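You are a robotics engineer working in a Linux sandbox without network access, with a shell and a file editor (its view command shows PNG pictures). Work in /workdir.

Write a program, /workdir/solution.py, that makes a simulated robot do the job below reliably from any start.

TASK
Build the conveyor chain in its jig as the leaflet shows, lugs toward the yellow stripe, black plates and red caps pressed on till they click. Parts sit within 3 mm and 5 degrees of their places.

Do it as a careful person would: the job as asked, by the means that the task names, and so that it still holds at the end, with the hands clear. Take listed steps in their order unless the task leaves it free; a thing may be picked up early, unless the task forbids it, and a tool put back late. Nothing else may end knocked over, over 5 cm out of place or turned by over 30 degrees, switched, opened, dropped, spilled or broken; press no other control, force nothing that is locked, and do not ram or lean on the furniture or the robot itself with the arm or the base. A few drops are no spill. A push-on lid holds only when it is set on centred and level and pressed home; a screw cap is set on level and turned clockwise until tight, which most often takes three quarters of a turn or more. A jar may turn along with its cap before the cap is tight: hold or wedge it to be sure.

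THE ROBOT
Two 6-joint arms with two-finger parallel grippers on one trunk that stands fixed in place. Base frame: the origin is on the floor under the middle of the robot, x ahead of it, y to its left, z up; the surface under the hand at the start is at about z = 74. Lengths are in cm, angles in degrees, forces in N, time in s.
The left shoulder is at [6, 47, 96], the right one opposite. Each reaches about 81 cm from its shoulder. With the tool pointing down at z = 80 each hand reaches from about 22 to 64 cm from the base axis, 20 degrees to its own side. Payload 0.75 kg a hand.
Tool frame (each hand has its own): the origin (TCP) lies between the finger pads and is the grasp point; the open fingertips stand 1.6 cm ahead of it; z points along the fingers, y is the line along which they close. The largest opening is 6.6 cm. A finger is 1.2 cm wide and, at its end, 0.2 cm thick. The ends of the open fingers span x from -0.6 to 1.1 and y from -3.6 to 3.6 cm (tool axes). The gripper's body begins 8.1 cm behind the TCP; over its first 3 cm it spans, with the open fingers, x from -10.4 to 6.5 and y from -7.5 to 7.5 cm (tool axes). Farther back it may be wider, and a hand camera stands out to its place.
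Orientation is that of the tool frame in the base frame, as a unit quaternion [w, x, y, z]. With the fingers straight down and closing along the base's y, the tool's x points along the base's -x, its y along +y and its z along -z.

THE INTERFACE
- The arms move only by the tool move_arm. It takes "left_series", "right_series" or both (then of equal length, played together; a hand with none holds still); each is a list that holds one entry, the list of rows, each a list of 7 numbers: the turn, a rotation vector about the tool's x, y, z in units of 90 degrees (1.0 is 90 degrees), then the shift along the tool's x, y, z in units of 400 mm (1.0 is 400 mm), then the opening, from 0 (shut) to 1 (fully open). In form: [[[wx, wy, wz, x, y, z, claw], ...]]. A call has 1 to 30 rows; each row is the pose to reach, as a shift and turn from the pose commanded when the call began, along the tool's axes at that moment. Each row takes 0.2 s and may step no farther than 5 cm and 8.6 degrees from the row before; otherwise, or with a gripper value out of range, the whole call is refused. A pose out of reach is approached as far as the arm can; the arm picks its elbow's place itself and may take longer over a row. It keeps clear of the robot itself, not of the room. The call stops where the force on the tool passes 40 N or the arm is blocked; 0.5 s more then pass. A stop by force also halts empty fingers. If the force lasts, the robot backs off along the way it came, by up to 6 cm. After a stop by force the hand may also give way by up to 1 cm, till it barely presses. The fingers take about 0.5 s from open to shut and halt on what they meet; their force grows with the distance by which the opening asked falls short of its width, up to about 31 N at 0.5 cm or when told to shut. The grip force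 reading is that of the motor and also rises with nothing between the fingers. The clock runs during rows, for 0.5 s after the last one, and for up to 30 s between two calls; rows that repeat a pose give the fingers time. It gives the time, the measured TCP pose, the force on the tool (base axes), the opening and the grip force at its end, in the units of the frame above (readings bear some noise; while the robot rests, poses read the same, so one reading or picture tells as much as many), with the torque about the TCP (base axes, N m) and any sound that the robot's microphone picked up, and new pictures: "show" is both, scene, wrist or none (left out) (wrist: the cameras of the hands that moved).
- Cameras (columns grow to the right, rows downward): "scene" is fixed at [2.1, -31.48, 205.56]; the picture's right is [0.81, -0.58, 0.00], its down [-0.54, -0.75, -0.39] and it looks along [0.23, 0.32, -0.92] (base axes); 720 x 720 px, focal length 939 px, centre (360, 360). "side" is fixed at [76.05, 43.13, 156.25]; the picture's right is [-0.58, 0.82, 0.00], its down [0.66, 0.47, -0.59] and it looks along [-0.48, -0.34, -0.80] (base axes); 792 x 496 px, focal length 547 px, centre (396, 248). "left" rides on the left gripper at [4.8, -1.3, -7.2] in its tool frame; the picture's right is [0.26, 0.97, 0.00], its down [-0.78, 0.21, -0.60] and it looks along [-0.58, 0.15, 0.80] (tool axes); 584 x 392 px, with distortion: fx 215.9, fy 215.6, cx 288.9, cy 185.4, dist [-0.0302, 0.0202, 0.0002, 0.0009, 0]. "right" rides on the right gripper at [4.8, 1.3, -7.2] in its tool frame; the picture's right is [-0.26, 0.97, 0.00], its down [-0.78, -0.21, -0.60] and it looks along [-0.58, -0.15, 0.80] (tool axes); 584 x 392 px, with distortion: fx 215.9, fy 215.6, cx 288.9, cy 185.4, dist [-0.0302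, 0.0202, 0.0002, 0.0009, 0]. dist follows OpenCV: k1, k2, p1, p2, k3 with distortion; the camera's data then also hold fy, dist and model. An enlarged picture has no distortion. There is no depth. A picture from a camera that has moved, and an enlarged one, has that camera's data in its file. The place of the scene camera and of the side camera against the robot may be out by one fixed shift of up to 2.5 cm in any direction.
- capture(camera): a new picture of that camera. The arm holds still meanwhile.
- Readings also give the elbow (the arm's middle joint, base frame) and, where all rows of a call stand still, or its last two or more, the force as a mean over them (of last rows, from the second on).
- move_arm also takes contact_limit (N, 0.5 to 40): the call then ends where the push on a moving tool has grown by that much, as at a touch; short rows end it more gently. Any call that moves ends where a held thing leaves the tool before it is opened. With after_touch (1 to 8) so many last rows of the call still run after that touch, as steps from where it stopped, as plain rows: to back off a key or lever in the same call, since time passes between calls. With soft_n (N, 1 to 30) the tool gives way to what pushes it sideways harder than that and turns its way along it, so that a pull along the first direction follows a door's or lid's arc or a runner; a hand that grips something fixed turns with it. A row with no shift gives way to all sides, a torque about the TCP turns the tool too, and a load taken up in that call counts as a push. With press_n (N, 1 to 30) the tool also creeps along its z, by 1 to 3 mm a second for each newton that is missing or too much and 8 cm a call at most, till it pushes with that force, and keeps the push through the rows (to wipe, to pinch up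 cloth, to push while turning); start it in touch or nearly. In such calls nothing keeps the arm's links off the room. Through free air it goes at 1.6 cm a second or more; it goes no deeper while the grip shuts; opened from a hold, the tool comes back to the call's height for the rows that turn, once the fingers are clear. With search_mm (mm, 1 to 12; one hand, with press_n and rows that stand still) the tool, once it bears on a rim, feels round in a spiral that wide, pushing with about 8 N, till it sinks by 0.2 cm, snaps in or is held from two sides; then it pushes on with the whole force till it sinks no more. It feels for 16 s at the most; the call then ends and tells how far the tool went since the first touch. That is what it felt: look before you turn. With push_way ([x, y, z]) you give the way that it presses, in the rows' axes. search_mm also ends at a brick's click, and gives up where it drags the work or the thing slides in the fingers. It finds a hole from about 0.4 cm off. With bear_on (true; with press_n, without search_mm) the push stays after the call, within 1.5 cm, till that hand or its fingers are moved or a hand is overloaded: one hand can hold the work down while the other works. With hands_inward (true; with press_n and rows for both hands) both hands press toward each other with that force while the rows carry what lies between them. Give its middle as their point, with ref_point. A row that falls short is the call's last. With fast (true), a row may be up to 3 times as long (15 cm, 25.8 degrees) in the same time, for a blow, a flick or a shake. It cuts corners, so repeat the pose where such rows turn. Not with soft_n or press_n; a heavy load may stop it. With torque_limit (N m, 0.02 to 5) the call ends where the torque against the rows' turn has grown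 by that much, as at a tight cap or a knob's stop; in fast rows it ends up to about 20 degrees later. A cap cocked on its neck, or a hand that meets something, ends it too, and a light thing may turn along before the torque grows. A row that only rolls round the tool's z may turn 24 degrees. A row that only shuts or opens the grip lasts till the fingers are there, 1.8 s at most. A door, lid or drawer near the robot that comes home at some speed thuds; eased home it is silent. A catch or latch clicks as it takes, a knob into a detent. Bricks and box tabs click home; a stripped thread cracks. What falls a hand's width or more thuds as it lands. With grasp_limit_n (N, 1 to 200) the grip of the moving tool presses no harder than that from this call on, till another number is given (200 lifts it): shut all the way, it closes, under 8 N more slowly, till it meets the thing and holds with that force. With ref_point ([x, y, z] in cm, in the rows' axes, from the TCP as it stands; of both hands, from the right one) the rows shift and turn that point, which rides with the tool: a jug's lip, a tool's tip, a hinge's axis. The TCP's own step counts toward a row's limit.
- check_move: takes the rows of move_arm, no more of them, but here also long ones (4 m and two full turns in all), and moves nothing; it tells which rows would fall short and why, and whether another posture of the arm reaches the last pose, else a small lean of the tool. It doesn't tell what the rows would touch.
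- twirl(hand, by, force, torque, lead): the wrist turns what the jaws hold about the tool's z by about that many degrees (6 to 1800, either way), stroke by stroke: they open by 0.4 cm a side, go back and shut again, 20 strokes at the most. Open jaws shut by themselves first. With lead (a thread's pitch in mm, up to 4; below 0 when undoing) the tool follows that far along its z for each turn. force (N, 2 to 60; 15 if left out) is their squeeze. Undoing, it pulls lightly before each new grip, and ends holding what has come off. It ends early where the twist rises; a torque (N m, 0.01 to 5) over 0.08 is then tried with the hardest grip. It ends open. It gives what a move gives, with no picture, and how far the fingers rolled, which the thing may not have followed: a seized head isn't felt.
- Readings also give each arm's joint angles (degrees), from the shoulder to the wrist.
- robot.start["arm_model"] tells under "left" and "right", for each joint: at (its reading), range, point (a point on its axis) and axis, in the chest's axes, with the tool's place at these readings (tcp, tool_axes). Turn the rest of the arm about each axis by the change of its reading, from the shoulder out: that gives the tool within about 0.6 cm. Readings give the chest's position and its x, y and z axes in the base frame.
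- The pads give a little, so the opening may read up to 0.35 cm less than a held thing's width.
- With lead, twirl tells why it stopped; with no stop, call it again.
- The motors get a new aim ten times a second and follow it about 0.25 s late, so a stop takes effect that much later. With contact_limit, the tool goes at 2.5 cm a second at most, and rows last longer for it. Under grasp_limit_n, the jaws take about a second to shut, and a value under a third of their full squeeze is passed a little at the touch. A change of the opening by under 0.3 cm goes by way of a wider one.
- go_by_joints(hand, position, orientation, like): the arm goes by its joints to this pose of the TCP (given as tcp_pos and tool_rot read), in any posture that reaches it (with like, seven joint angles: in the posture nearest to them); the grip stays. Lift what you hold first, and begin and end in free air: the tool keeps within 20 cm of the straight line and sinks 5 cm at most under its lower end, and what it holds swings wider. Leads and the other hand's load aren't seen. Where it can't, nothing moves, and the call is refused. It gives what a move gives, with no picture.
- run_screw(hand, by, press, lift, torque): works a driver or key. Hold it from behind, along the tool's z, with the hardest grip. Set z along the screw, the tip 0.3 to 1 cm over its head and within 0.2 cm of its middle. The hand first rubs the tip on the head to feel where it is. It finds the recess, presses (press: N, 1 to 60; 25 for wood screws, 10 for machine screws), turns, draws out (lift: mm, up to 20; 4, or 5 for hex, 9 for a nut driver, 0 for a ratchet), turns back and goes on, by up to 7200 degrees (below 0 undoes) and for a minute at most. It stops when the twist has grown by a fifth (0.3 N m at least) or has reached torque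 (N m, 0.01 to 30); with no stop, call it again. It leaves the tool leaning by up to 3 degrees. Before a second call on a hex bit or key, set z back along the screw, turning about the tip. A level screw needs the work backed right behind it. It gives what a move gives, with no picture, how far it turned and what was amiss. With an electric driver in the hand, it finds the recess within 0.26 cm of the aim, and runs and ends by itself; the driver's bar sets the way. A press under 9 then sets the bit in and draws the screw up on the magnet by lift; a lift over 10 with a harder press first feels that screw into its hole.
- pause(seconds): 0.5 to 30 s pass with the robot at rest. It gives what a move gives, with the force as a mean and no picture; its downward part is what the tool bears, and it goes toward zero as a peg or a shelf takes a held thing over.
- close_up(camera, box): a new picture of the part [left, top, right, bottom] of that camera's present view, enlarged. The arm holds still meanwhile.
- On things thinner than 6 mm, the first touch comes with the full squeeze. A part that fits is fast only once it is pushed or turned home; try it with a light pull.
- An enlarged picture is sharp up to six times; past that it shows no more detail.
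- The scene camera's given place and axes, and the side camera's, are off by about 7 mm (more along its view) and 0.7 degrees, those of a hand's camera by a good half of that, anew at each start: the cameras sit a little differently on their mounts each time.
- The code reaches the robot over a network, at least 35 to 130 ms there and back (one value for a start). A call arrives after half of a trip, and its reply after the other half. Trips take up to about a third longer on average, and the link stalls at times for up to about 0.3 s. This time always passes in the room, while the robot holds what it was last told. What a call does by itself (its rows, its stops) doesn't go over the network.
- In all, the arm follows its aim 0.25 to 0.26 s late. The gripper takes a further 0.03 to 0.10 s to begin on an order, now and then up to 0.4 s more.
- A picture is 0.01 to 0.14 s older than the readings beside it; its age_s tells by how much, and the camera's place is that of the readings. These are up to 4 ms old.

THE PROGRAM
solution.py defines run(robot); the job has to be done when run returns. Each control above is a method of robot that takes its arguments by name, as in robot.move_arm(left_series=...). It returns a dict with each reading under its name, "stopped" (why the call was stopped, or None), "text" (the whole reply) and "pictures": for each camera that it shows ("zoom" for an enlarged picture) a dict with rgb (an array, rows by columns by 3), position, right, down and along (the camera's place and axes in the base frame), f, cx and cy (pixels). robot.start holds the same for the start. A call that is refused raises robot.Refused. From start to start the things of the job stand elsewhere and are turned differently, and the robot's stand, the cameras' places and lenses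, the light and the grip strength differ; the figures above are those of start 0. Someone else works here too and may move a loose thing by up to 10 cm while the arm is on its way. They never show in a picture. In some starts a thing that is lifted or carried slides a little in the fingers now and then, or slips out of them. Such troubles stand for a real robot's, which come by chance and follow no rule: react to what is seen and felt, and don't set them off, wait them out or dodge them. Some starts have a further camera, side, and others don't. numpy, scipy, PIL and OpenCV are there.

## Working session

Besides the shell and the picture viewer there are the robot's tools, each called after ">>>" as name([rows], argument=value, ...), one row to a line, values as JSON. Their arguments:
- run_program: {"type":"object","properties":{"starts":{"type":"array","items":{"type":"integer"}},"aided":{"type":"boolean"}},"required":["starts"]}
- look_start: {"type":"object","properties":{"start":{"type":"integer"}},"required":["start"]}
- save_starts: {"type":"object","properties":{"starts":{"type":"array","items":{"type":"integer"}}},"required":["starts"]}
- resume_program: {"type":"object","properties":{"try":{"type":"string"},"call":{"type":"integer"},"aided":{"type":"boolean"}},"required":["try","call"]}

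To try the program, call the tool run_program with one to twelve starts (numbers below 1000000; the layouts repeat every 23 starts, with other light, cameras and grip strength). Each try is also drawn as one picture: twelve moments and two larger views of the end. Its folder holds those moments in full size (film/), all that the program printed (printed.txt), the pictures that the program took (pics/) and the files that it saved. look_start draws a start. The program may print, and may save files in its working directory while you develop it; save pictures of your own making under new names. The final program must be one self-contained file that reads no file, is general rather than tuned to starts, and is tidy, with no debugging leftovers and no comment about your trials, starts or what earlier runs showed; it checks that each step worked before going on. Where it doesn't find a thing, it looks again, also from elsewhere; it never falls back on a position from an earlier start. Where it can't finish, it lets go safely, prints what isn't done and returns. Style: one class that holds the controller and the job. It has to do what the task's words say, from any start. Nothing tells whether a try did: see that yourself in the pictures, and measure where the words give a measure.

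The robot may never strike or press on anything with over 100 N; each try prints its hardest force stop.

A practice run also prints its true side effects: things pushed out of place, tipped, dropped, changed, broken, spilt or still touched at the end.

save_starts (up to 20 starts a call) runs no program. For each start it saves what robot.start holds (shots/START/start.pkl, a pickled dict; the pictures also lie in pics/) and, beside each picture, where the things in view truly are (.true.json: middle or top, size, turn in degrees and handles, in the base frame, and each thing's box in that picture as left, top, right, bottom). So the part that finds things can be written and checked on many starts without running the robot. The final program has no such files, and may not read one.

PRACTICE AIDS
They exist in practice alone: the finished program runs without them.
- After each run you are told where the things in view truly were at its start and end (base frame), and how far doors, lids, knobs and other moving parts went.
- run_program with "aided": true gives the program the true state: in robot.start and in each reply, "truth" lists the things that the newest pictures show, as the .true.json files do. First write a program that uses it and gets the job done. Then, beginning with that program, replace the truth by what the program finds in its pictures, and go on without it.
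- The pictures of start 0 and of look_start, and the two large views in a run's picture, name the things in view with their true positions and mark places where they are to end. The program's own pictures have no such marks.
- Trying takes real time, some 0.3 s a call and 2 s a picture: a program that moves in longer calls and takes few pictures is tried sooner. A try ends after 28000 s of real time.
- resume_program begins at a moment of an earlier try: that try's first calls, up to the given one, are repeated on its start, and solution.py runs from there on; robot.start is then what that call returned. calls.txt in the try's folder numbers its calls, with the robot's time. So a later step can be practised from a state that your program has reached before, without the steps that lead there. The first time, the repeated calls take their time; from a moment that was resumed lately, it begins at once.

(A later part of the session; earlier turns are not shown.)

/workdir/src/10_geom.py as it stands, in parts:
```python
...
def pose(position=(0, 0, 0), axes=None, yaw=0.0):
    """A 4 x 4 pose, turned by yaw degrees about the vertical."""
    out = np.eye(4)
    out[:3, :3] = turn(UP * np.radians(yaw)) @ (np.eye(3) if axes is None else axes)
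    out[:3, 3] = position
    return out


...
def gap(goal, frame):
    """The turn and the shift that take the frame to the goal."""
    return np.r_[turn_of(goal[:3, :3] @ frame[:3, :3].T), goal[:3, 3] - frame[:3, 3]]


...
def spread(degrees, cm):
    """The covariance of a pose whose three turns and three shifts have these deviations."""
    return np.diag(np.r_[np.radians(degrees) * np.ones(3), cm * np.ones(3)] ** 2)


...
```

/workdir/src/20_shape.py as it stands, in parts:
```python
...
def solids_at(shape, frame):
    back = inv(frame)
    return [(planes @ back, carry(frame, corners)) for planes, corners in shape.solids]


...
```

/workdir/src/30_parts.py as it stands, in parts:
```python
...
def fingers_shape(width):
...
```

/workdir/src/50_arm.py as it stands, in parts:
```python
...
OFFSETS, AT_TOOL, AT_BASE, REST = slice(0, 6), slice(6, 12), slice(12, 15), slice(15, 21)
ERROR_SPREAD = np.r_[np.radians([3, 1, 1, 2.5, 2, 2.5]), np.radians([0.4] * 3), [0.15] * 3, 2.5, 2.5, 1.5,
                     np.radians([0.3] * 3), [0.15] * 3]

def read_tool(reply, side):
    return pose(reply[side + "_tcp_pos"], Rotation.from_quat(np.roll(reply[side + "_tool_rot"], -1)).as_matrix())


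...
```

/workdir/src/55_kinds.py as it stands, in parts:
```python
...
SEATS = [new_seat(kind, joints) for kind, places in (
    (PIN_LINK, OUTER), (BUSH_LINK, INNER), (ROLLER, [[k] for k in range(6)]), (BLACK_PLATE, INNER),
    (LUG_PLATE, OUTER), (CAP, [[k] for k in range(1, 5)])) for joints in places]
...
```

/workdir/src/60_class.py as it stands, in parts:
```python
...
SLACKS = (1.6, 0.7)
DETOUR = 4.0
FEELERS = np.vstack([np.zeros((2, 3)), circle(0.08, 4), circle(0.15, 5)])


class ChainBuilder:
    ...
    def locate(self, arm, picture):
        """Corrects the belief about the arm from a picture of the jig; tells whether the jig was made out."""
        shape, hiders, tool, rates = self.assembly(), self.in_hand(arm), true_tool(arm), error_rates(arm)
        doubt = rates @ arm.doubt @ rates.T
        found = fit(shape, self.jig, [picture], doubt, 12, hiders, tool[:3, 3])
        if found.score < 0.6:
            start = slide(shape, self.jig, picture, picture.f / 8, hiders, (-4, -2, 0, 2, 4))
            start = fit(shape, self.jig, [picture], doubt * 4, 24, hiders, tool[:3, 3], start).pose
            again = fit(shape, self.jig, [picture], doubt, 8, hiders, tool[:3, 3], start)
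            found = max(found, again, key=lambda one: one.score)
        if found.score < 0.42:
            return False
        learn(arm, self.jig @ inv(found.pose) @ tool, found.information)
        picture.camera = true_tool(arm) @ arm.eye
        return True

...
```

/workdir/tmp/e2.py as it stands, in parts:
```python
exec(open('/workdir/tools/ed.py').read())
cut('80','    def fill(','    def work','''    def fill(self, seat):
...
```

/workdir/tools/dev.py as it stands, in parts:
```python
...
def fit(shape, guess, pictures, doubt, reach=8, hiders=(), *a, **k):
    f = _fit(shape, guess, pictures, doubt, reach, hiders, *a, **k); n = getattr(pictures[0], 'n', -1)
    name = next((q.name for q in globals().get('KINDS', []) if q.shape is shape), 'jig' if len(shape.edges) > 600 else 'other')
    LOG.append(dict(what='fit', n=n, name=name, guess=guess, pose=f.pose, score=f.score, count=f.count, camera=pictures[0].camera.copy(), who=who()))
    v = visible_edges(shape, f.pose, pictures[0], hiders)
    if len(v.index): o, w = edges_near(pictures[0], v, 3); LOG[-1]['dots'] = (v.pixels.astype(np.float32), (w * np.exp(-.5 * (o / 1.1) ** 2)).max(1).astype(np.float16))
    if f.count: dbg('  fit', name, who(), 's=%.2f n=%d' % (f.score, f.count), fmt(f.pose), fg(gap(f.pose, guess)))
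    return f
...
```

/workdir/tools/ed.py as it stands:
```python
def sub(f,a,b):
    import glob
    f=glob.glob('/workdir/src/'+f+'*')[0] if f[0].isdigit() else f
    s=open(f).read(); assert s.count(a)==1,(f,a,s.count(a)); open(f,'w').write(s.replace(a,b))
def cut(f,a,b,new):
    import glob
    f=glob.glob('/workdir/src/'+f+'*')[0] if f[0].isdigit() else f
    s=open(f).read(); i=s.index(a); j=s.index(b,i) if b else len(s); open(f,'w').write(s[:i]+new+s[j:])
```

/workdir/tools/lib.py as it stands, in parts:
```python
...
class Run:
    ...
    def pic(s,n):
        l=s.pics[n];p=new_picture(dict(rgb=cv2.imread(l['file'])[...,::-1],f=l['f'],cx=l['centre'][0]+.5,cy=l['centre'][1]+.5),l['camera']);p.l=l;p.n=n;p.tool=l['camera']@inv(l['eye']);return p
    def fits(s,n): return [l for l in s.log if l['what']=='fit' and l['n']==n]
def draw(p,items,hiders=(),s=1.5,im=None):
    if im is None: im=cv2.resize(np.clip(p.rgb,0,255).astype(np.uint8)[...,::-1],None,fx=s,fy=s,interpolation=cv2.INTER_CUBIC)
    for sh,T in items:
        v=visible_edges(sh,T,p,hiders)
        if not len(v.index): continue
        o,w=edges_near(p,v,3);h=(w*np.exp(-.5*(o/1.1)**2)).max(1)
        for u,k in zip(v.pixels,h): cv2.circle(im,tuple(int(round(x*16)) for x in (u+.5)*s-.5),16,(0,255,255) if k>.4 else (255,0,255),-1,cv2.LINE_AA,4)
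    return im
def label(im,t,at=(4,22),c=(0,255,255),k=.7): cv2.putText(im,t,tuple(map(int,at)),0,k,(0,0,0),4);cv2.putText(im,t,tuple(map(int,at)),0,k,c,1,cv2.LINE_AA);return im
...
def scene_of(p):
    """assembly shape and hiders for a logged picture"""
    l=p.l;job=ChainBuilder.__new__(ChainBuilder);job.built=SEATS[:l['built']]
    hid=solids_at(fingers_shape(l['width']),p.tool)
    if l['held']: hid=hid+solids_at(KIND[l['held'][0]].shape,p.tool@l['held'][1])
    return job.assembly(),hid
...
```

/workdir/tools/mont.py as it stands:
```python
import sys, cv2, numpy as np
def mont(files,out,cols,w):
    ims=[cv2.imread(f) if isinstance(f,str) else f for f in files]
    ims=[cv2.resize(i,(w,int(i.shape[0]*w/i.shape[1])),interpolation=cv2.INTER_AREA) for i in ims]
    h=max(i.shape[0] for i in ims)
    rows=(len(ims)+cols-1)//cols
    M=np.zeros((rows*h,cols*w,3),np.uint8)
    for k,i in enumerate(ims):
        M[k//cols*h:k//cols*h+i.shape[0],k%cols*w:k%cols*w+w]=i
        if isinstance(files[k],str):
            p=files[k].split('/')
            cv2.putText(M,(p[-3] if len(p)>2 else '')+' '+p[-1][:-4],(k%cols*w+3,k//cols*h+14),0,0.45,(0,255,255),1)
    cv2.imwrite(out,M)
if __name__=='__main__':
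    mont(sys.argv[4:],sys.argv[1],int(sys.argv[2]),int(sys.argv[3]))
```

```bash
cd /workdir && cat tools/dev.py tools/lib.py tools/see.py tools/ed.py; for f in mk sm lg rs; do echo "--- $f"; cat $f; done; cat tmp/one.py; ls runs
```

```text
# ======== development hooks (not part of the final program)
import pickle, time, traceback, sys, copy
np.set_printoptions(suppress=True, linewidth=200, precision=2)
LOG = []; TXT = open('log.txt', 'w'); STATE = dict(n=0, t=0, t0=time.time())
def dbg(*a): print('[%d]' % STATE['n'], *a, file=TXT, flush=True)
def fmt(T): return '(%.2f %.2f %.2f y%.1f t%.1f)' % (*T[:3, 3], yaw_of(T), tilt_of(T))
def fg(g): return '<%.1f %.1f %.1f | %.2f %.2f %.2f>' % (*np.degrees(g[:3]), *g[3:])
def who(k=2):
    f = sys._getframe(k); out = []
    while f and len(out) < 5:
        if f.f_code.co_name not in ('send', 'drive', 'follow', 'snap', 'look', 'call', 'w', '_snap', '_send'): out.append(f.f_code.co_name)
        f = f.f_back
    return '<'.join(out[:3])
class Spy:
    def __init__(s, r): s.r = r; s.start = r.start; s.Refused = r.Refused
    def __getattr__(s, name):
        def call(**k):
            STATE['n'] += 1
            r = getattr(s.r, name)(**k); STATE['last'] = r; STATE['t'] = r.get('time_s', STATE['t'])
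            if name == 'move_arm':
                odd = {a: b for a, b in r.items() if a not in s.start and 'mean force' not in a and 'allow a turn' not in a and a != 'truth'}
                if odd or r['stopped']: dbg('REPLY', r['stopped'], odd)
            return r
        return call
_fit = fit
def fit(shape, guess, pictures, doubt, reach=8, hiders=(), *a, **k):
    f = _fit(shape, guess, pictures, doubt, reach, hiders, *a, **k); n = getattr(pictures[0], 'n', -1)
    name = next((q.name for q in globals().get('KINDS', []) if q.shape is shape), 'jig' if len(shape.edges) > 600 else 'other')
    LOG.append(dict(what='fit', n=n, name=name, guess=guess, pose=f.pose, score=f.score, count=f.count, camera=pictures[0].camera.copy(), who=who()))
    v = visible_edges(shape, f.pose, pictures[0], hiders)
    if len(v.index): o, w = edges_near(pictures[0], v, 3); LOG[-1]['dots'] = (v.pixels.astype(np.float32), (w * np.exp(-.5 * (o / 1.1) ** 2)).max(1).astype(np.float16))
    if f.count: dbg('  fit', name, who(), 's=%.2f n=%d' % (f.score, f.count), fmt(f.pose), fg(gap(f.pose, guess)))
    return f
__snap, __send = ChainBuilder.snap, ChainBuilder.send
def _snap(self, arm, box):
    p = __snap(self, arm, box); p.n = STATE['n']
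    LOG.append(dict(what='pic', n=p.n, side=arm.side, camera=p.camera.copy(), f=p.f, centre=p.centre, joints=arm.joints, width=arm.width, eye=arm.eye, jig=self.jig, who=who(), errors=arm.errors.copy(), built=len(self.built), held=arm.held and (arm.held.kind.name, arm.held.grip.copy()), truth=STATE['last'].get('truth')))
    return p
def _send(self, arm, aims, **k):
    q0 = arm.joints
    try: return __send(self, arm, aims, **k)
    finally:
        r = STATE['last']; c = joints_at(arm, aims[-1])
        LOG.append(dict(what='move', n=STATE['n'], side=arm.side, q0=q0, q=arm.joints, c=c, rows=len(aims), lag=arm.lag.copy(), who=who(), tool=true_tool(arm), F=r.get(arm.side + '_wrist_force'), t=STATE['t'], J=np.array(r[arm.side + '_joint angles'])[[0, 1, 3, 4, 5, 6]]))
        dbg(arm.side[0], who(), len(aims), fmt(true_tool(arm) @ pose(axes=DOWN)), 'lag', (c - arm.joints).round(1), 'F', r.get(arm.side + '_wrist_force'), 'w', arm.width)
ChainBuilder.snap, ChainBuilder.send = _snap, _send
__land = ChainBuilder.land
def w(self, arm, goal, *a, **k):
    r = __land(self, arm, goal, *a, **k); dbg('  miss', fg(gap(goal, true_tool(arm))), 'elbow %.0f' % arm.joints[2]); LOG[-1]['miss'] = gap(goal, true_tool(arm)); return r
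ChainBuilder.land = w
import io
def _known(): return list(KINDS) + list(SEATS) + [g for k in KINDS for g in k.grasps]
SAVED = {}; RESUME = None
def _save(job):
    ids = {id(o): i for i, o in enumerate(_known())}
    class P(pickle.Pickler):
        def persistent_id(s, o): return ids.get(id(o))
    for a in job.arms: a.view.rgb = None
    b = io.BytesIO(); P(b).dump({k: v for k, v in job.__dict__.items() if k != 'robot'}); SAVED[STATE['n']] = b.getvalue()
def _load(job, data):
    K = _known()
    class U(pickle.Unpickler):
        def persistent_load(s, i): return K[i]
    job.__dict__.update(U(io.BytesIO(data)).load())
def _hook(name):
    f = getattr(ChainBuilder, name)
    def call(self, *a, **k):
        _save(self); return f(self, *a, **k)
    setattr(ChainBuilder, name, call)
_hook('advance'); _hook('recover')
def run(robot):
    if RESUME:
        job = ChainBuilder.__new__(ChainBuilder); job.robot = Spy(robot); STATE['n'] = RESUME[1]
        _load(job, RESUME[0]); ChainBuilder.prepare = lambda self: None
    else: job = ChainBuilder(Spy(robot))
    try: job.work()
    except Exception: print(traceback.format_exc()[-900:])
    finally:
        pickle.dump(LOG, open('log.pkl', 'wb')); pickle.dump(SAVED, open('states.pkl', 'wb'))
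        print('built', len(job.built), 'calls', STATE['n'], 'sim %.0f real %.0f cpu %.0f' % (STATE['t'], time.time() - STATE['t0'], time.process_time()))
import pickle,glob,sys,time,json,os
for f in sorted(glob.glob('/workdir/src/*.py')): exec(compile(open(f).read(),f,'exec')) if not os.path.basename(f)[0] in '6789' else None
exec(''.join(open(f).read() for f in sorted(glob.glob('/workdir/src/[6-9]*.py'))))
sys.path.insert(0,'/workdir/tools')
from mont import mont
np.set_printoptions(suppress=True,linewidth=200,precision=2)
def fmt(T): return '(%.2f %.2f %.2f y%.1f t%.1f)' % (*T[:3, 3], yaw_of(T), tilt_of(T))
def fg(g): return '<%.1f %.1f %.1f | %.2f %.2f %.2f>' % (*np.degrees(g[:3]), *g[3:])
class Run:
    def __init__(s,name):
        s.dir=glob.glob('/workdir/runs/'+name.replace(':','_start')+('' if ':' in name else '*'))[0];s.log=pickle.load(open(s.dir+'/log.pkl','rb'))
        F=sorted(glob.glob(s.dir+'/pics/*zoom.png'),key=lambda f:int(f.split('/')[-1].split('_')[0]));P=[l for l in s.log if l['what']=='pic']
        if len(F)!=len(P): print('pics',len(F),'logged',len(P))
        s.pics={l['n']:dict(l,file=f) for l,f in zip(P,F)}
        for l in P:
            f=s.dir+'/p%d.jpg'%l['n']
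            if os.path.exists(f): s.pics[l['n']]=dict(l,file=f)
    def pic(s,n):
        l=s.pics[n];p=new_picture(dict(rgb=cv2.imread(l['file'])[...,::-1],f=l['f'],cx=l['centre'][0]+.5,cy=l['centre'][1]+.5),l['camera']);p.l=l;p.n=n;p.tool=l['camera']@inv(l['eye']);return p
    def fits(s,n): return [l for l in s.log if l['what']=='fit' and l['n']==n]
def draw(p,items,hiders=(),s=1.5,im=None):
    if im is None: im=cv2.resize(np.clip(p.rgb,0,255).astype(np.uint8)[...,::-1],None,fx=s,fy=s,interpolation=cv2.INTER_CUBIC)
    for sh,T in items:
        v=visible_edges(sh,T,p,hiders)
        if not len(v.index): continue
        o,w=edges_near(p,v,3);h=(w*np.exp(-.5*(o/1.1)**2)).max(1)
        for u,k in zip(v.pixels,h): cv2.circle(im,tuple(int(round(x*16)) for x in (u+.5)*s-.5),16,(0,255,255) if k>.4 else (255,0,255),-1,cv2.LINE_AA,4)
    return im
def label(im,t,at=(4,22),c=(0,255,255),k=.7): cv2.putText(im,t,tuple(map(int,at)),0,k,(0,0,0),4);cv2.putText(im,t,tuple(map(int,at)),0,k,c,1,cv2.LINE_AA);return im
def calib(build,par,free,pics,Ts,doubt,hid=None,its=(10,8,6,4,3,3,2,2),sig=0.3):
    """build(par[,pic]) -> shape; each picture has its own pose with prior covariance doubt"""
    par=dict(par);p0=dict(par);Ts=list(Ts);G=list(Ts);n=len(free);W=inv(doubt)
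    for width in its:
        H=np.zeros((n+6*len(pics),)*2);g=np.zeros(len(H));sc=[];cache={}
        for i,(p,T) in enumerate(zip(pics,Ts)):
            a=(p.key,) if build.__code__.co_argcount>1 else ()
            if a not in cache: cache[a]=(build(SimpleNamespace(**par),*a),[build(SimpleNamespace(**{**par,k:par[k]+1e-5}),*a) for k in free])
            sh,shs=cache[a]
            v=visible_edges(sh,T,p,hid[i] if hid else ());o,w=edges_near(p,v,max(width,3));eye=carry(inv(T),p.camera[:3,3])
            Jp=np.array([((project(p,carry(T,all_edges(s2,eye)[0][v.index]))-v.pixels)*v.normals).sum(1)/1e-5 for s2 in shs]).T
            Jp[np.abs(Jp)>1000]=0
            Jm=np.c_[Jp,edge_rates(p,v,T[:3,3])];vt=w**2*np.exp(-.5*(o/(width/2.2))**2);vt/=vt.sum(1,keepdims=True)+.15
            ix=np.r_[np.arange(n),n+6*i+np.arange(6)];H[np.ix_(ix,ix)]+=Jm.T@(Jm*vt.sum(1)[:,None]);g[ix]+=Jm.T@(vt*o).sum(1)
            H[np.ix_(ix[n:],ix[n:])]+=W;g[ix[n:]]-=W@gap(T,G[i])
            sc.append((w*np.exp(-.5*(o/1.1)**2)).max(1).mean())
        H[range(n),range(n)]+=1/sig**2;g[:n]-=np.array([par[k]-p0[k] for k in free])/sig**2
        d=np.linalg.solve(H,g)
        for k,x in zip(free,d): par[k]+=x
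        Ts=[nudged(T,d[n+6*i:n+6*i+6],T[:3,3]) for i,T in enumerate(Ts)]
    sd=np.sqrt(np.diag(inv(H)))
    print(' '.join('%s=%.3f(%.3f)'%(k,par[k],s) for k,s in zip(free,sd)),'score',np.round(sc,2))
    return par,Ts
def scene_of(p):
    """assembly shape and hiders for a logged picture"""
    l=p.l;job=ChainBuilder.__new__(ChainBuilder);job.built=SEATS[:l['built']]
    hid=solids_at(fingers_shape(l['width']),p.tool)
    if l['held']: hid=hid+solids_at(KIND[l['held'][0]].shape,p.tool@l['held'][1])
    return job.assembly(),hid
KIND={k.name:k for k in KINDS}
# see.py run cols width n n n-m ...  (prefix r: raw)
exec(open('/workdir/tools/lib.py').read())
if os.path.exists('/workdir/tmp/a.jpg'): os.remove('/workdir/tmp/a.jpg')
R=Run(sys.argv[1]);ims=[]
for a in sys.argv[4:]:
    if ':' in a: R=Run(a);continue
    raw=a[0]=='r';a=a.lstrip('r').split('-')
    for n in range(int(a[0]),int(a[-1])+1):
        if n not in R.pics: continue
        p=R.pic(n);im=draw(p,[])
        if not raw:
            for l in R.fits(n):
                if 'dots' in l:
                    for u,k in zip(*l['dots']): cv2.circle(im,tuple(int(round(x*16)) for x in (u+.5)*1.5-.5),16,(0,255,255) if k>.4 else (255,0,255),-1,cv2.LINE_AA,4)
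        ims.append(label(im,'%d %s'%(n,p.l['who'].split('<')[0])))
mont(ims,'/workdir/tmp/a.jpg',int(sys.argv[2]),int(sys.argv[3]))
def sub(f,a,b):
    import glob
    f=glob.glob('/workdir/src/'+f+'*')[0] if f[0].isdigit() else f
    s=open(f).read(); assert s.count(a)==1,(f,a,s.count(a)); open(f,'w').write(s.replace(a,b))
def cut(f,a,b,new):
    import glob
    f=glob.glob('/workdir/src/'+f+'*')[0] if f[0].isdigit() else f
    s=open(f).read(); i=s.index(a); j=s.index(b,i) if b else len(s); open(f,'w').write(s[:i]+new+s[j:])
--- mk
#!/bin/sh
cd /workdir; cat src/*.py tools/dev.py $1 > solution.py
--- sm
#!/usr/bin/env python3
# sm RUN[:start] [from] [to] : compact story of runs
import sys,re,glob
a=sys.argv[1]; lo=int(sys.argv[2]) if len(sys.argv)>2 else 0; hi=int(sys.argv[3]) if len(sys.argv)>3 else 10**6
ds=['/workdir/runs/'+a.replace(':','_start')] if ':' in a else sorted(glob.glob('/workdir/runs/%s_*'%a),key=lambda d:int(d.split('start')[1]))
S={'pin link':'P','bush link':'B','roller':'R','black plate':'K','lug plate':'L','cap':'C'}
for d in ds:
    out=[];last=None
    for l in open(d+'/log.txt'):
        m=re.match(r'\[(\d+)\] (COUNTS|PLAN|TROUBLE|SEATED|REPLY|ENTRY|NOTE) (.*)',l)
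        if not m or not lo<=int(m[1])<=hi: continue
        n,t,r=m.groups()
        for k,v in S.items(): r=r.replace('the '+k,v).replace(k,v)
        r=r.replace('the ','').replace('; commanded pose is now measured one','')
        if t=='COUNTS': out.append(r.replace(', ',''))
        elif t=='PLAN':
            q=re.match(r'(\w) \[(\d).*?\] (\w)\w+ cost (\S+)',r); s=q[1]+q[2]
            out.append(('| %s '%s if s!=last else '')+'%s%s'%(q[3],n)+('' if 'True' in r else '>')+('(%.0f)'%float(q[4]) if float(q[4])>6 else ''));last=s
        elif t=='TROUBLE': out.append('!%s:%s!'%(n,re.sub(r'(left|right) arm |stopped: stopped in row \d+ \(\w+ hand\): ','',r)[:34]))
        elif t=='NOTE': out.append('{%s %s}'%(n,r[:40]))
        elif t=='SEATED':
            v=[float(x) for x in re.findall(r'-?\d+\.\d+',r)]
            out.append('ok' if max(map(abs,v[:3]))<.2 and v[4]<4 else 'seat(%.2f %.2f %.2f t%.0f)'%(*v[:3],v[4]))
        elif t=='ENTRY':
            k=int(re.search(r' (\d+) h=',r)[1])
            if k>1:
                if out[-1][0]=='e': out.pop()
                out.append('e%d'%k)
        elif 'heard' in r and "'snap'" not in r: out.append('%s:%s'%(n,re.search(r"'heard': '(.*?)'",r)[1]))
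    print(d.split('/')[-1][4:]+':',' '.join(out))
--- lg
#!/bin/sh
# lg RUN from to [grep -v pattern]
f=$(ls -d /workdir/runs/$(echo $1 | sed 's/:/_start/')* | head -1)/log.txt
case $1 in *:*) f=/workdir/runs/$(echo $1 | sed 's/:/_start/')/log.txt;; esac
awk -v a=$2 -v b=$3 '{n=substr($1,2)+0} n>=a&&n<=b' $f | grep -v -E "${4:-zzzz}" | sed 's/  */ /g' | cut -c1-${W:-170}
--- rs
#!/usr/bin/env python3
# rs RUN:start n [extra] : build a resume solution
import sys,pickle,os
d='/workdir/runs/'+sys.argv[1].replace(':','_start');S=pickle.load(open(d+'/states.pkl','rb'));n=max(k for k in S if k<=int(sys.argv[2]))
open('/workdir/tmp/resume.py','w').write('RESUME=(%r,%d)\n'%(S[n],n)+(open(sys.argv[3]).read() if len(sys.argv)>3 else ''));os.system('/workdir/mk tmp/resume.py');print('resume',os.path.basename(d),'call',n)
SEATS[:] = SEATS[:1]
002_start0
003_start0
004_start0
005_start23
005_start46
005_start69
006_start13
007_start0
007_start1
007_start2
007_start3
007_start4
007_start5
007_start6
007_start7
007_start8
007_start9
008_start1
009_start9
010_start0
011_start0
012_start0
013_start0
014_start3
015_start0
016_start0
017_start1
018_start1
018_start2
018_start3
018_start4
018_start5
018_start6
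018_start7
018_start8
```

```bash
cd /workdir && ./sm 018; ls runs/018_start1 | head -20; ls shots | head -30
```

```text
start1: [2363242] | P1 l93 ok | P3 r120>(12) r141 ok | B0 l173 ok | B2 l204 e3 ok | B4 l246 e5 !278:B has slid in fingers! l285 !307:jig was not made out! !311:force on tool passed its limit at ! !315:force on tool passed its limit at ! !319:force on tool passed its limit at ! l325 !332:fingers did not get down around B! l333 !351:jig was not made out! l357 !371:jig was not made out!
start2: [2265242] | P1 l105 ok | P3 l141 ok | B0 l183 ok | B2 l219 !225:B was lost from sight! l226 l233 ok
start3: [2363242] | P1 l92 ok | P3 r116 ok | B0 l145 ok | B2 l175 ok | B4 l202 e3 ok | R0 l248 ok | R1 l276 ok | R2 l305 ok | R3 l335 !341:R was lost from sight! l342 l349 seat(-0.34 -0.19 0.01 t18) l385 r390 e10 !432:R did not go on! l438 e10 !481:R did not go on! l488 e10 !541:R did not go on! l548 e10 !600:R did not go on! l607 e10 !675:R did not go on!
start4: [2363242] | P1 l97 ok | P3 r121 ok | B0 l148 ok | B2 l185 ok | B4 l218 ok | R0 l250 e3 ok | R1 l285 e3 ok | R2 l323 e2 ok | R3 r356 ok | R4 r389 seat(0.50 -0.42 -0.07 t24) r420 r425 e10 !466:R did not go on! r473 e10 !518:R did not go on! r525 e10 !570:R did not go on! r577 e10 !621:R did not go on! r627 e10 !671:R did not go on! r678 e10 !721:R did not go on!
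start5: [2363242] | P1 l97 ok | P3 l122 ok | B0 l156 ok | B2 l183 !196:held thing left tool! l205 ok | B4 l233 !238:B was lost from sight! l239 l246 ok | R0 l277 ok | R1 l310 l344 seat(0.10 -0.08 1.57 t0) l392 e6 l448 e10 !496:R did not go on! l503 e10 !544:R did not go on! l551 e10 !595:R did not go on! l602 e10 !645:R did not go on! l652 e6 !701:R has slid in fingers!
start6: [2363242] | P1 l88 ok | P3 l115 l118 ok | B0 l148 !159:B has slid in fingers! seat(-32.84 -6.78 -1.98 t0) l163 ok | B2 l195 ok | B4 l227 !238:fingers missed B! l239 l247 ok | R0 l286 ok | R1 l319 e2 ok | R2 l369 ok | R3 r413 e2 ok | R4 r449 ok | R5 l482>(12) r502 ok | K0 l537 ok | K2 l584 ok | K4 l614 ok | L1 r644>(6) l663 ok | L3 r694>(8) r698>(8) l713 ok | C1 l741 ok | C2 l766 e10 seat(0.14 -0.15 -0.05 t6) l825 834:pop seat(0.05 -0.63 0.08 t31) l858 r863> l883 l920 !940:jig was not made out! l946 e10 !991:C did not go on! l997 e10 !1044:C did not go on! l1050 e10 !1095:C did not go on!
start7: [2363242] | P1 l105 ok | P3 r130>(13) r147 ok | B0 l172 ok | B2 l200 ok | B4 l228 l232 seat(-0.27 0.02 0.12 t0) | R0 l263 l274 l276 seat(-0.16 -0.31 0.12 t0) l311 seat(-0.12 -0.29 0.12 t0) l342 ok | R1 l374 l376 ok | R2 l405 l410 l416 l419 ok | R3 l450 l452 ok | R4 r482 ok | R5 r512 ok | K0 l539 l545(7) ok | K2 l572 l577(16) l579 ok | K4 l608(16) l610(10) l612(8) l615(14) ok
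start8: [2265242] | P1 l111 ok | P3 r138 ok | B0 l175 ok | B2 l205 ok
calls.txt
film
film.png
log.pkl
log.txt
pics
printed.txt
solution.py
states.pkl
0
1
10
11
12
13
14
15
16
17
18
19
2
3
4
5
6
7
8
9
```

View /workdir/start0/pics/000_scene.png

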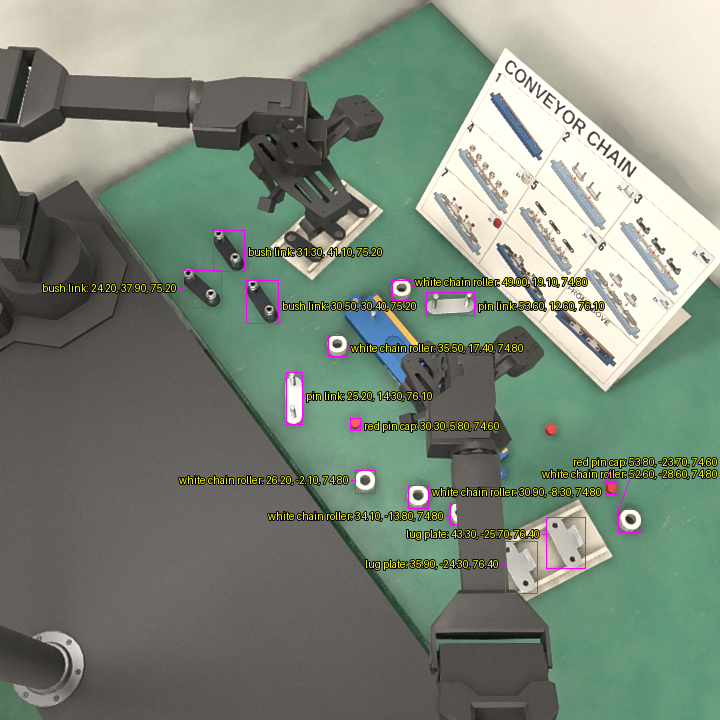

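```bash
cd /workdir && cat tmp/a9.py; cat tools/grips.py; df -h /workdir | tail -1; du -sh runs
```

```text
exec(open('/workdir/tools/lib.py').read())
EDGE_NOISE=float(sys.argv[1]);rr,rt=float(sys.argv[2]),float(sys.argv[3])
ERROR_SPREAD=np.r_[np.radians([3,.5,.6,2,2,2.5]),np.radians([0.3]*3),.08,.05,.15,2.5,2.5,1,np.radians([rr]*3),[rt]*3]
P=[];S=[]
for s in range(1,9):
    R=Run('018:%d'%s);st=pickle.load(open(f'shots/{s}/start.pkl','rb'))
    for side in('left','right'):
        arm=new_arm(side,st);job=ChainBuilder.__new__(ChainBuilder);cal=None;k=0
        for n,l in R.pics.items():
            f=[x for x in R.fits(n) if x['name']=='jig']
            if l['side']!=side or not f or n>{1:270,3:380,4:415,5:335,6:800}.get(s,9999): continue
            way=norm(l['joints']-arm.joints);k=0 if way>8 else k+1
            forget(arm,way);arm.joints=l['joints'];arm.eye=l['eye'];arm.width=l['width'];job.jig=l['jig'];job.built=SEATS[:l['built']]
            arm.held=l['held'] and SimpleNamespace(kind=KIND[l['held'][0]],grip=l['held'][1])
            if 'find_jig' in l['who']:
                jig=[x['jig'] for x in R.pics.values()][-1];learn(arm,jig@inv(f[-1]['pose'])@true_tool(arm),inv(spread(1,.5)));job.jig=jig
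            if k>4: continue
            if cal is None and 'calib' not in l['who']: cal=arm.errors.copy()
            p=R.pic(n);t0=true_tool(arm);p.camera=t0@arm.eye;ok=job.locate(arm,p)
            if cal is not None and k==0: P.append(gap(true_tool(arm),t0))
            if cal is not None and k==4: S.append(gap(true_tool(arm),true_tool(arm,cal*(np.arange(21)<15))))
        if cal is not None and side=='left' and len(sys.argv)>4: print(s,side[0],np.degrees(cal[:6]).round(1),cal[12:15].round(1),'->',np.degrees(arm.errors[:6]).round(1),arm.errors[12:15].round(1),arm.errors[9:12])
U=np.array([57.3]*3+[1]*3);print(sys.argv[1:4],'first look',np.sqrt((np.array(P)**2).mean(0))*U,'vs calibration',np.sqrt((np.array(S)**2).mean(0))*U)
exec(open('/workdir/tools/lib.py').read())
for d in sorted(glob.glob('runs/%s_*'%sys.argv[1])):
    L=pickle.load(open(d+'/log.pkl','rb'));G=[]
    for l in L:
        if l['what']!='pic': continue
        if l['held'] and l['held'][0]==sys.argv[2]:
            if l['who'].startswith('look_at_held<pick'): G.append([])
            if 'enter' not in l['who'] and 'press' not in l['who'] or 'line_up' in G[-1][-1]['who']: G[-1].append(l)
    for g in G:
        g0=g[0]['held'][1];t=inv(g0);dd=[gap(l['held'][1],g0) for l in g[1:]]
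        f=lambda v:'(%.1f %.1f %.1f)'%tuple(np.degrees(v[:3]))
        if dd: print(d[-2:],g[0]['n'],'yaw %.0f lean %.0f'%(np.degrees(np.arctan2(-t[0,1],t[1,1])),np.degrees(np.arcsin(t[2,0]))),' '.join(f(v) for v in [dd[0]]+dd[2:][:4]),'dz %.2f'%(carry(inv(g[-1]['held'][1]),UP*1.6)-carry(t,UP*1.6))[2])
/dev/vda        252G  2.9G   79G   4% /
1.4G	runs
```

```bash
cd /workdir && cat > tmp/e1.py <<'EOF'
exec(open('/workdir/tools/ed.py').read())
cut('50','ERROR_SPREAD = np.r_','def read_tool','''ERROR_SPREAD = np.r_[np.radians([3, 0.5, 0.6, 2, 2, 2.5]), np.radians([0.3] * 3), 0.08, 0.05, 0.15, 2.5, 2.5, 1.0,
                     np.radians([0.12] * 3), [0.07] * 3]


''')
sub('60','''        doubt = rates @ arm.doubt @ rates.T
''','''        doubt = rates @ arm.doubt @ rates.T * JIG_WEIGHT
''')
sub('60','''tool, found.information)
        picture.camera''','''tool, found.information * JIG_WEIGHT)
        picture.camera''')
sub('60','''DETOUR = 4.0
''','''DETOUR = 4.0
JIG_WEIGHT = 0.1
''')
EOF
python3 tmp/e1.py
cat > tmp/b1.py <<'EOF'
exec(open('/workdir/tools/lib.py').read())
import re
ims=[]
for s in range(1,9):
    R=Run('018:%d'%s);out=[]
    for n,l in R.pics.items():
        if 'check_seat' not in l['who'] or 'sight' not in l['who']: continue
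        p=R.pic(n);seat=SEATS[l['built']];asm,hid=scene_of(p)
        home=l['jig']@seat.pose
        hid2=hid+solids_at(seat.kind.shape,home)
        j=fit(asm,l['jig'],[p],spread(.1,.05),12,hid2,p.tool[:3,3])
        home=j.pose@seat.pose
        f=fit(seat.kind.shape,home,[p],spread(.3,.02),4,hid+[(pl+[0,0,0,.09],c) for pl,c in solids_at(asm,j.pose)])
        out.append('%s%d:%.2f/%d(j%.2f)'%(seat.kind.name[:2],n,f.score,f.count,j.score))
        if (s,n) in[(3,0)] or f.score<.55: ims.append(label(draw(p,[(seat.kind.shape,f.pose)],hid),'%d %d %.2f'%(s,n,f.score)))
    print(s,' '.join(out))
mont(ims[:12],'/workdir/tmp/a.jpg',4,480)
EOF
python3 tmp/b1.py
```

```text
1 pi120:0.88/216(j0.89) pi173:0.83/211(j0.92) bu204:0.63/214(j0.71) bu246:0.68/211(j0.71)
2 pi141:0.92/216(j0.77) pi183:0.82/214(j0.91) bu219:0.71/240(j0.77) bu268:0.62/219(j0.67)
3 pi116:0.87/215(j0.86) pi145:0.76/215(j0.91) bu175:0.63/258(j0.77) bu202:0.63/223(j0.68) bu248:0.64/232(j0.75) ro276:0.69/134(j0.70) ro305:0.64/127(j0.68) ro335:0.65/126(j0.60) ro385:0.64/106(j0.60)
4 pi121:0.88/218(j0.87) pi148:0.79/222(j0.90) bu185:0.58/256(j0.71) bu218:0.64/240(j0.66) bu250:0.65/265(j0.75) ro285:0.69/132(j0.67) ro323:0.70/123(j0.62) ro356:0.69/116(j0.62) ro389:0.70/121(j0.63) ro420:0.61/110(j0.62)
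5 pi122:0.92/217(j0.72) pi156:0.91/216(j0.76) bu183:0.65/244(j0.80) bu200:0.00/0(j0.31) bu233:0.68/232(j0.67) bu277:0.71/223(j0.76) ro310:0.73/130(j0.70) ro342:0.65/127(j0.65) ro392:0.36/128(j0.56) ro445:0.29/128(j0.60)
6 pi115:0.90/217(j0.77) pi148:0.86/201(j0.91) bu163:0.00/0(j0.00) bu195:0.64/267(j0.80) bu227:0.65/217(j0.67) bu286:0.67/215(j0.75) ro319:0.75/128(j0.62) ro369:0.77/110(j0.62) ro413:0.65/118(j0.61) ro449:0.76/113(j0.59) ro482:0.64/115(j0.55) ro537:0.75/132(j0.58) bl584:0.85/121(j0.66) bl614:0.87/120(j0.73) bl644:0.81/119(j0.78) lu694:0.88/155(j0.65) lu741:0.87/155(j0.64) ca766:0.73/112(j0.64) ca825:0.79/106(j0.67) ca858:0.65/111(j0.57) ca917:0.00/0(j0.72)
7 pi130:0.90/218(j0.77) pi172:0.76/219(j0.92) bu200:0.67/244(j0.83) bu228:0.61/235(j0.63) bu263:0.59/224(j0.63) ro311:0.20/135(j0.14) ro342:0.16/133(j0.15) ro374:0.72/129(j0.69) ro405:0.70/123(j0.65) ro450:0.57/122(j0.63) ro482:0.62/121(j0.69) ro512:0.63/122(j0.60) ro539:0.76/128(j0.64) bl572:0.80/122(j0.75) bl608:0.81/117(j0.69) bl644:0.81/122(j0.73)
8 pi138:0.88/216(j0.70) pi175:0.87/208(j0.86) bu205:0.56/253(j0.79) bu235:0.59/241(j0.69)
```

View /workdir/tmp/a.jpg

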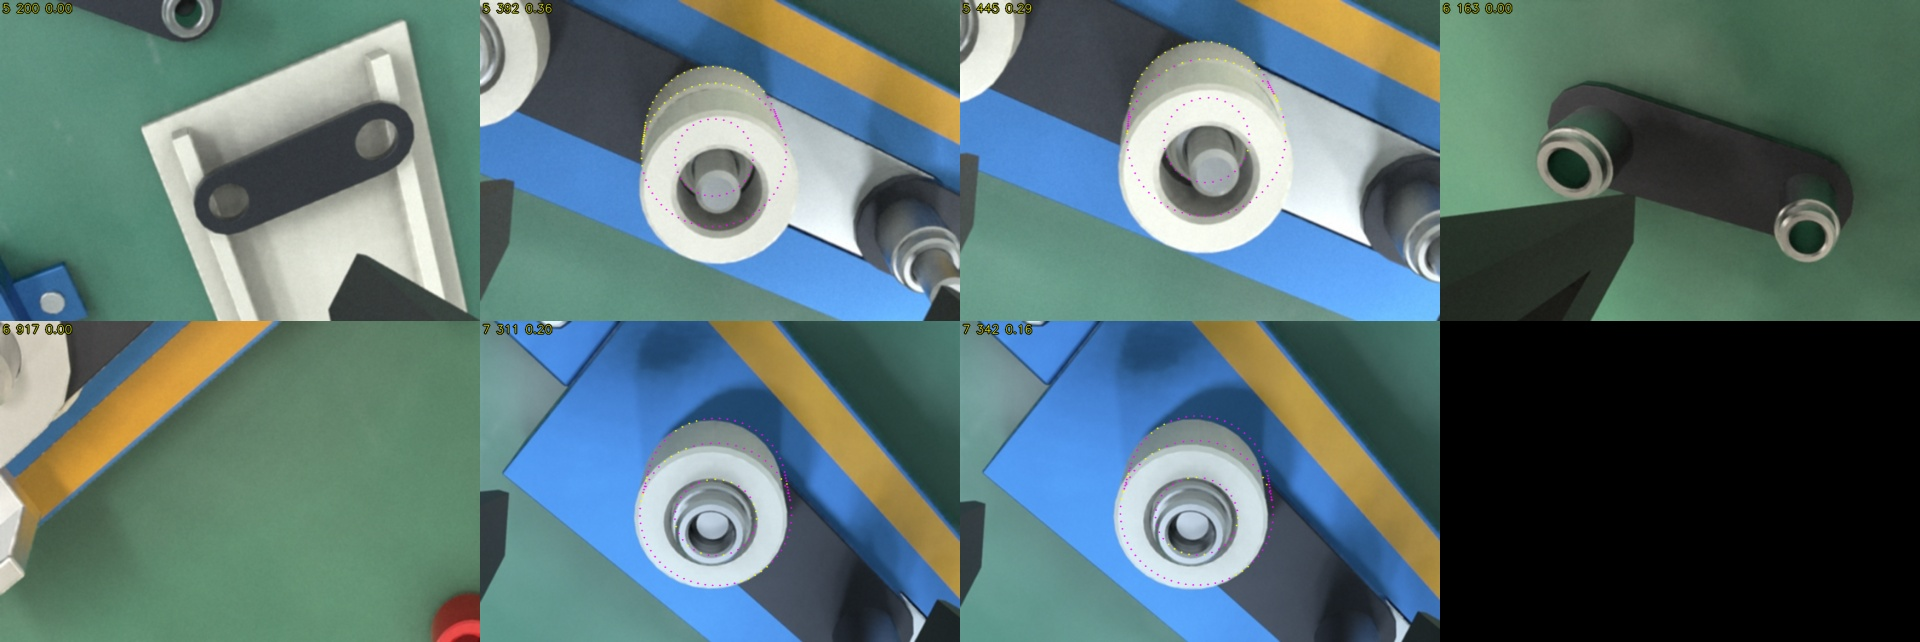

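```bash
cd /workdir && cat > tmp/b2.py <<'EOF'
exec(open('/workdir/tools/lib.py').read())
import collections
D=collections.defaultdict(list)
for s in range(1,9):
    R=Run('018:%d'%s);out=[]
    for n,l in R.pics.items():
        if 'watch_seat' not in l['who'] or n>{1:270,3:380,4:415,5:335,6:830}.get(s,9999): continue
        p=R.pic(n);seat=SEATS[l['built']];asm,hid2=scene_of(p);hid=solids_at(fingers_shape(l['width']),p.tool)
        F=R.fits(n);J=[x for x in F if x['name']=='jig'];H=max([x for x in F if x['name']==seat.kind.name],key=lambda x:x['score'])
        if not J or J[-1]['score']<.45: continue
        jp=max(J,key=lambda x:x['score'])['pose']
        home=jp@seat.pose
        f=fit(seat.kind.shape,home,[p],spread(.3,.02),4,hid+[(pl+[0,0,0,.09],c) for pl,c in solids_at(asm,jp)])
        D[seat.kind.name].append(((inv(home)@H['pose'])[2,3],f.score,s,n,norm(gap(f.pose,home)[3:])))
for k,v in D.items():
    v=np.array(v);print(k)
    for a,b in[(-1,.1),(.1,.2),(.2,.35),(.35,.6),(.6,1.2),(1.2,9)]:
        m=(v[:,0]>a)&(v[:,0]<=b)
        if m.any(): print('  h %.2f-%.2f n=%d score %.2f %.2f %.2f  move %.2f %.2f'%(a,b,m.sum(),*np.percentile(v[m,1],[0,50,100]),np.median(v[m,4]),v[m,4].max()))
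EOF
python3 tmp/b2.py
```

```text
pin link
  h -1.00-0.10 n=31 score 0.56 0.80 0.86  move 0.03 0.06
  h 0.10-0.20 n=1 score 0.63 0.63 0.63  move 0.05 0.05
  h 0.35-0.60 n=3 score 0.21 0.24 0.30  move 0.02 0.07
  h 0.60-1.20 n=26 score 0.13 0.31 0.52  move 0.04 0.09
  h 1.20-9.00 n=16 score 0.08 0.19 0.27  move 0.03 0.06
bush link
  h -1.00-0.10 n=10 score 0.49 0.60 0.72  move 0.02 0.03
  h 0.10-0.20 n=10 score 0.28 0.47 0.61  move 0.05 0.08
  h 0.20-0.35 n=1 score 0.30 0.30 0.30  move 0.01 0.01
  h 0.35-0.60 n=1 score 0.37 0.37 0.37  move 0.05 0.05
  h 1.20-9.00 n=113 score 0.04 0.08 0.29  move 0.01 0.05
roller
  h -1.00-0.10 n=21 score 0.50 0.59 0.74  move 0.04 0.07
  h 0.10-0.20 n=2 score 0.45 0.50 0.55  move 0.06 0.07
  h 0.20-0.35 n=1 score 0.09 0.09 0.09  move 0.00 0.00
  h 0.35-0.60 n=2 score 0.03 0.04 0.04  move 0.01 0.01
  h 0.60-1.20 n=25 score 0.03 0.12 0.30  move 0.01 0.05
  h 1.20-9.00 n=134 score 0.01 0.07 0.32  move 0.01 0.06
black plate
  h -1.00-0.10 n=9 score 0.69 0.83 0.85  move 0.02 0.05
  h 0.10-0.20 n=2 score 0.37 0.47 0.58  move 0.05 0.06
  h 0.20-0.35 n=2 score 0.34 0.36 0.38  move 0.05 0.05
  h 0.35-0.60 n=2 score 0.11 0.21 0.30  move 0.05 0.07
  h 0.60-1.20 n=3 score 0.11 0.12 0.12  move 0.03 0.05
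  h 1.20-9.00 n=18 score 0.03 0.12 0.31  move 0.01 0.04
lug plate
  h -1.00-0.10 n=1 score 0.86 0.86 0.86  move 0.02 0.02
  h 0.10-0.20 n=1 score 0.75 0.75 0.75  move 0.03 0.03
  h 0.60-1.20 n=2 score 0.25 0.28 0.32  move 0.03 0.03
  h 1.20-9.00 n=5 score 0.16 0.18 0.21  move 0.01 0.04
cap
  h -1.00-0.10 n=4 score 0.61 0.77 0.87  move 0.02 0.10
  h 0.20-0.35 n=1 score 0.10 0.10 0.10  move 0.01 0.01
  h 0.35-0.60 n=1 score 0.43 0.43 0.43  move 0.03 0.03
  h 0.60-1.20 n=10 score 0.05 0.22 0.47  move 0.01 0.04
  h 1.20-9.00 n=7 score 0.04 0.18 0.31  move 0.02 0.03
```

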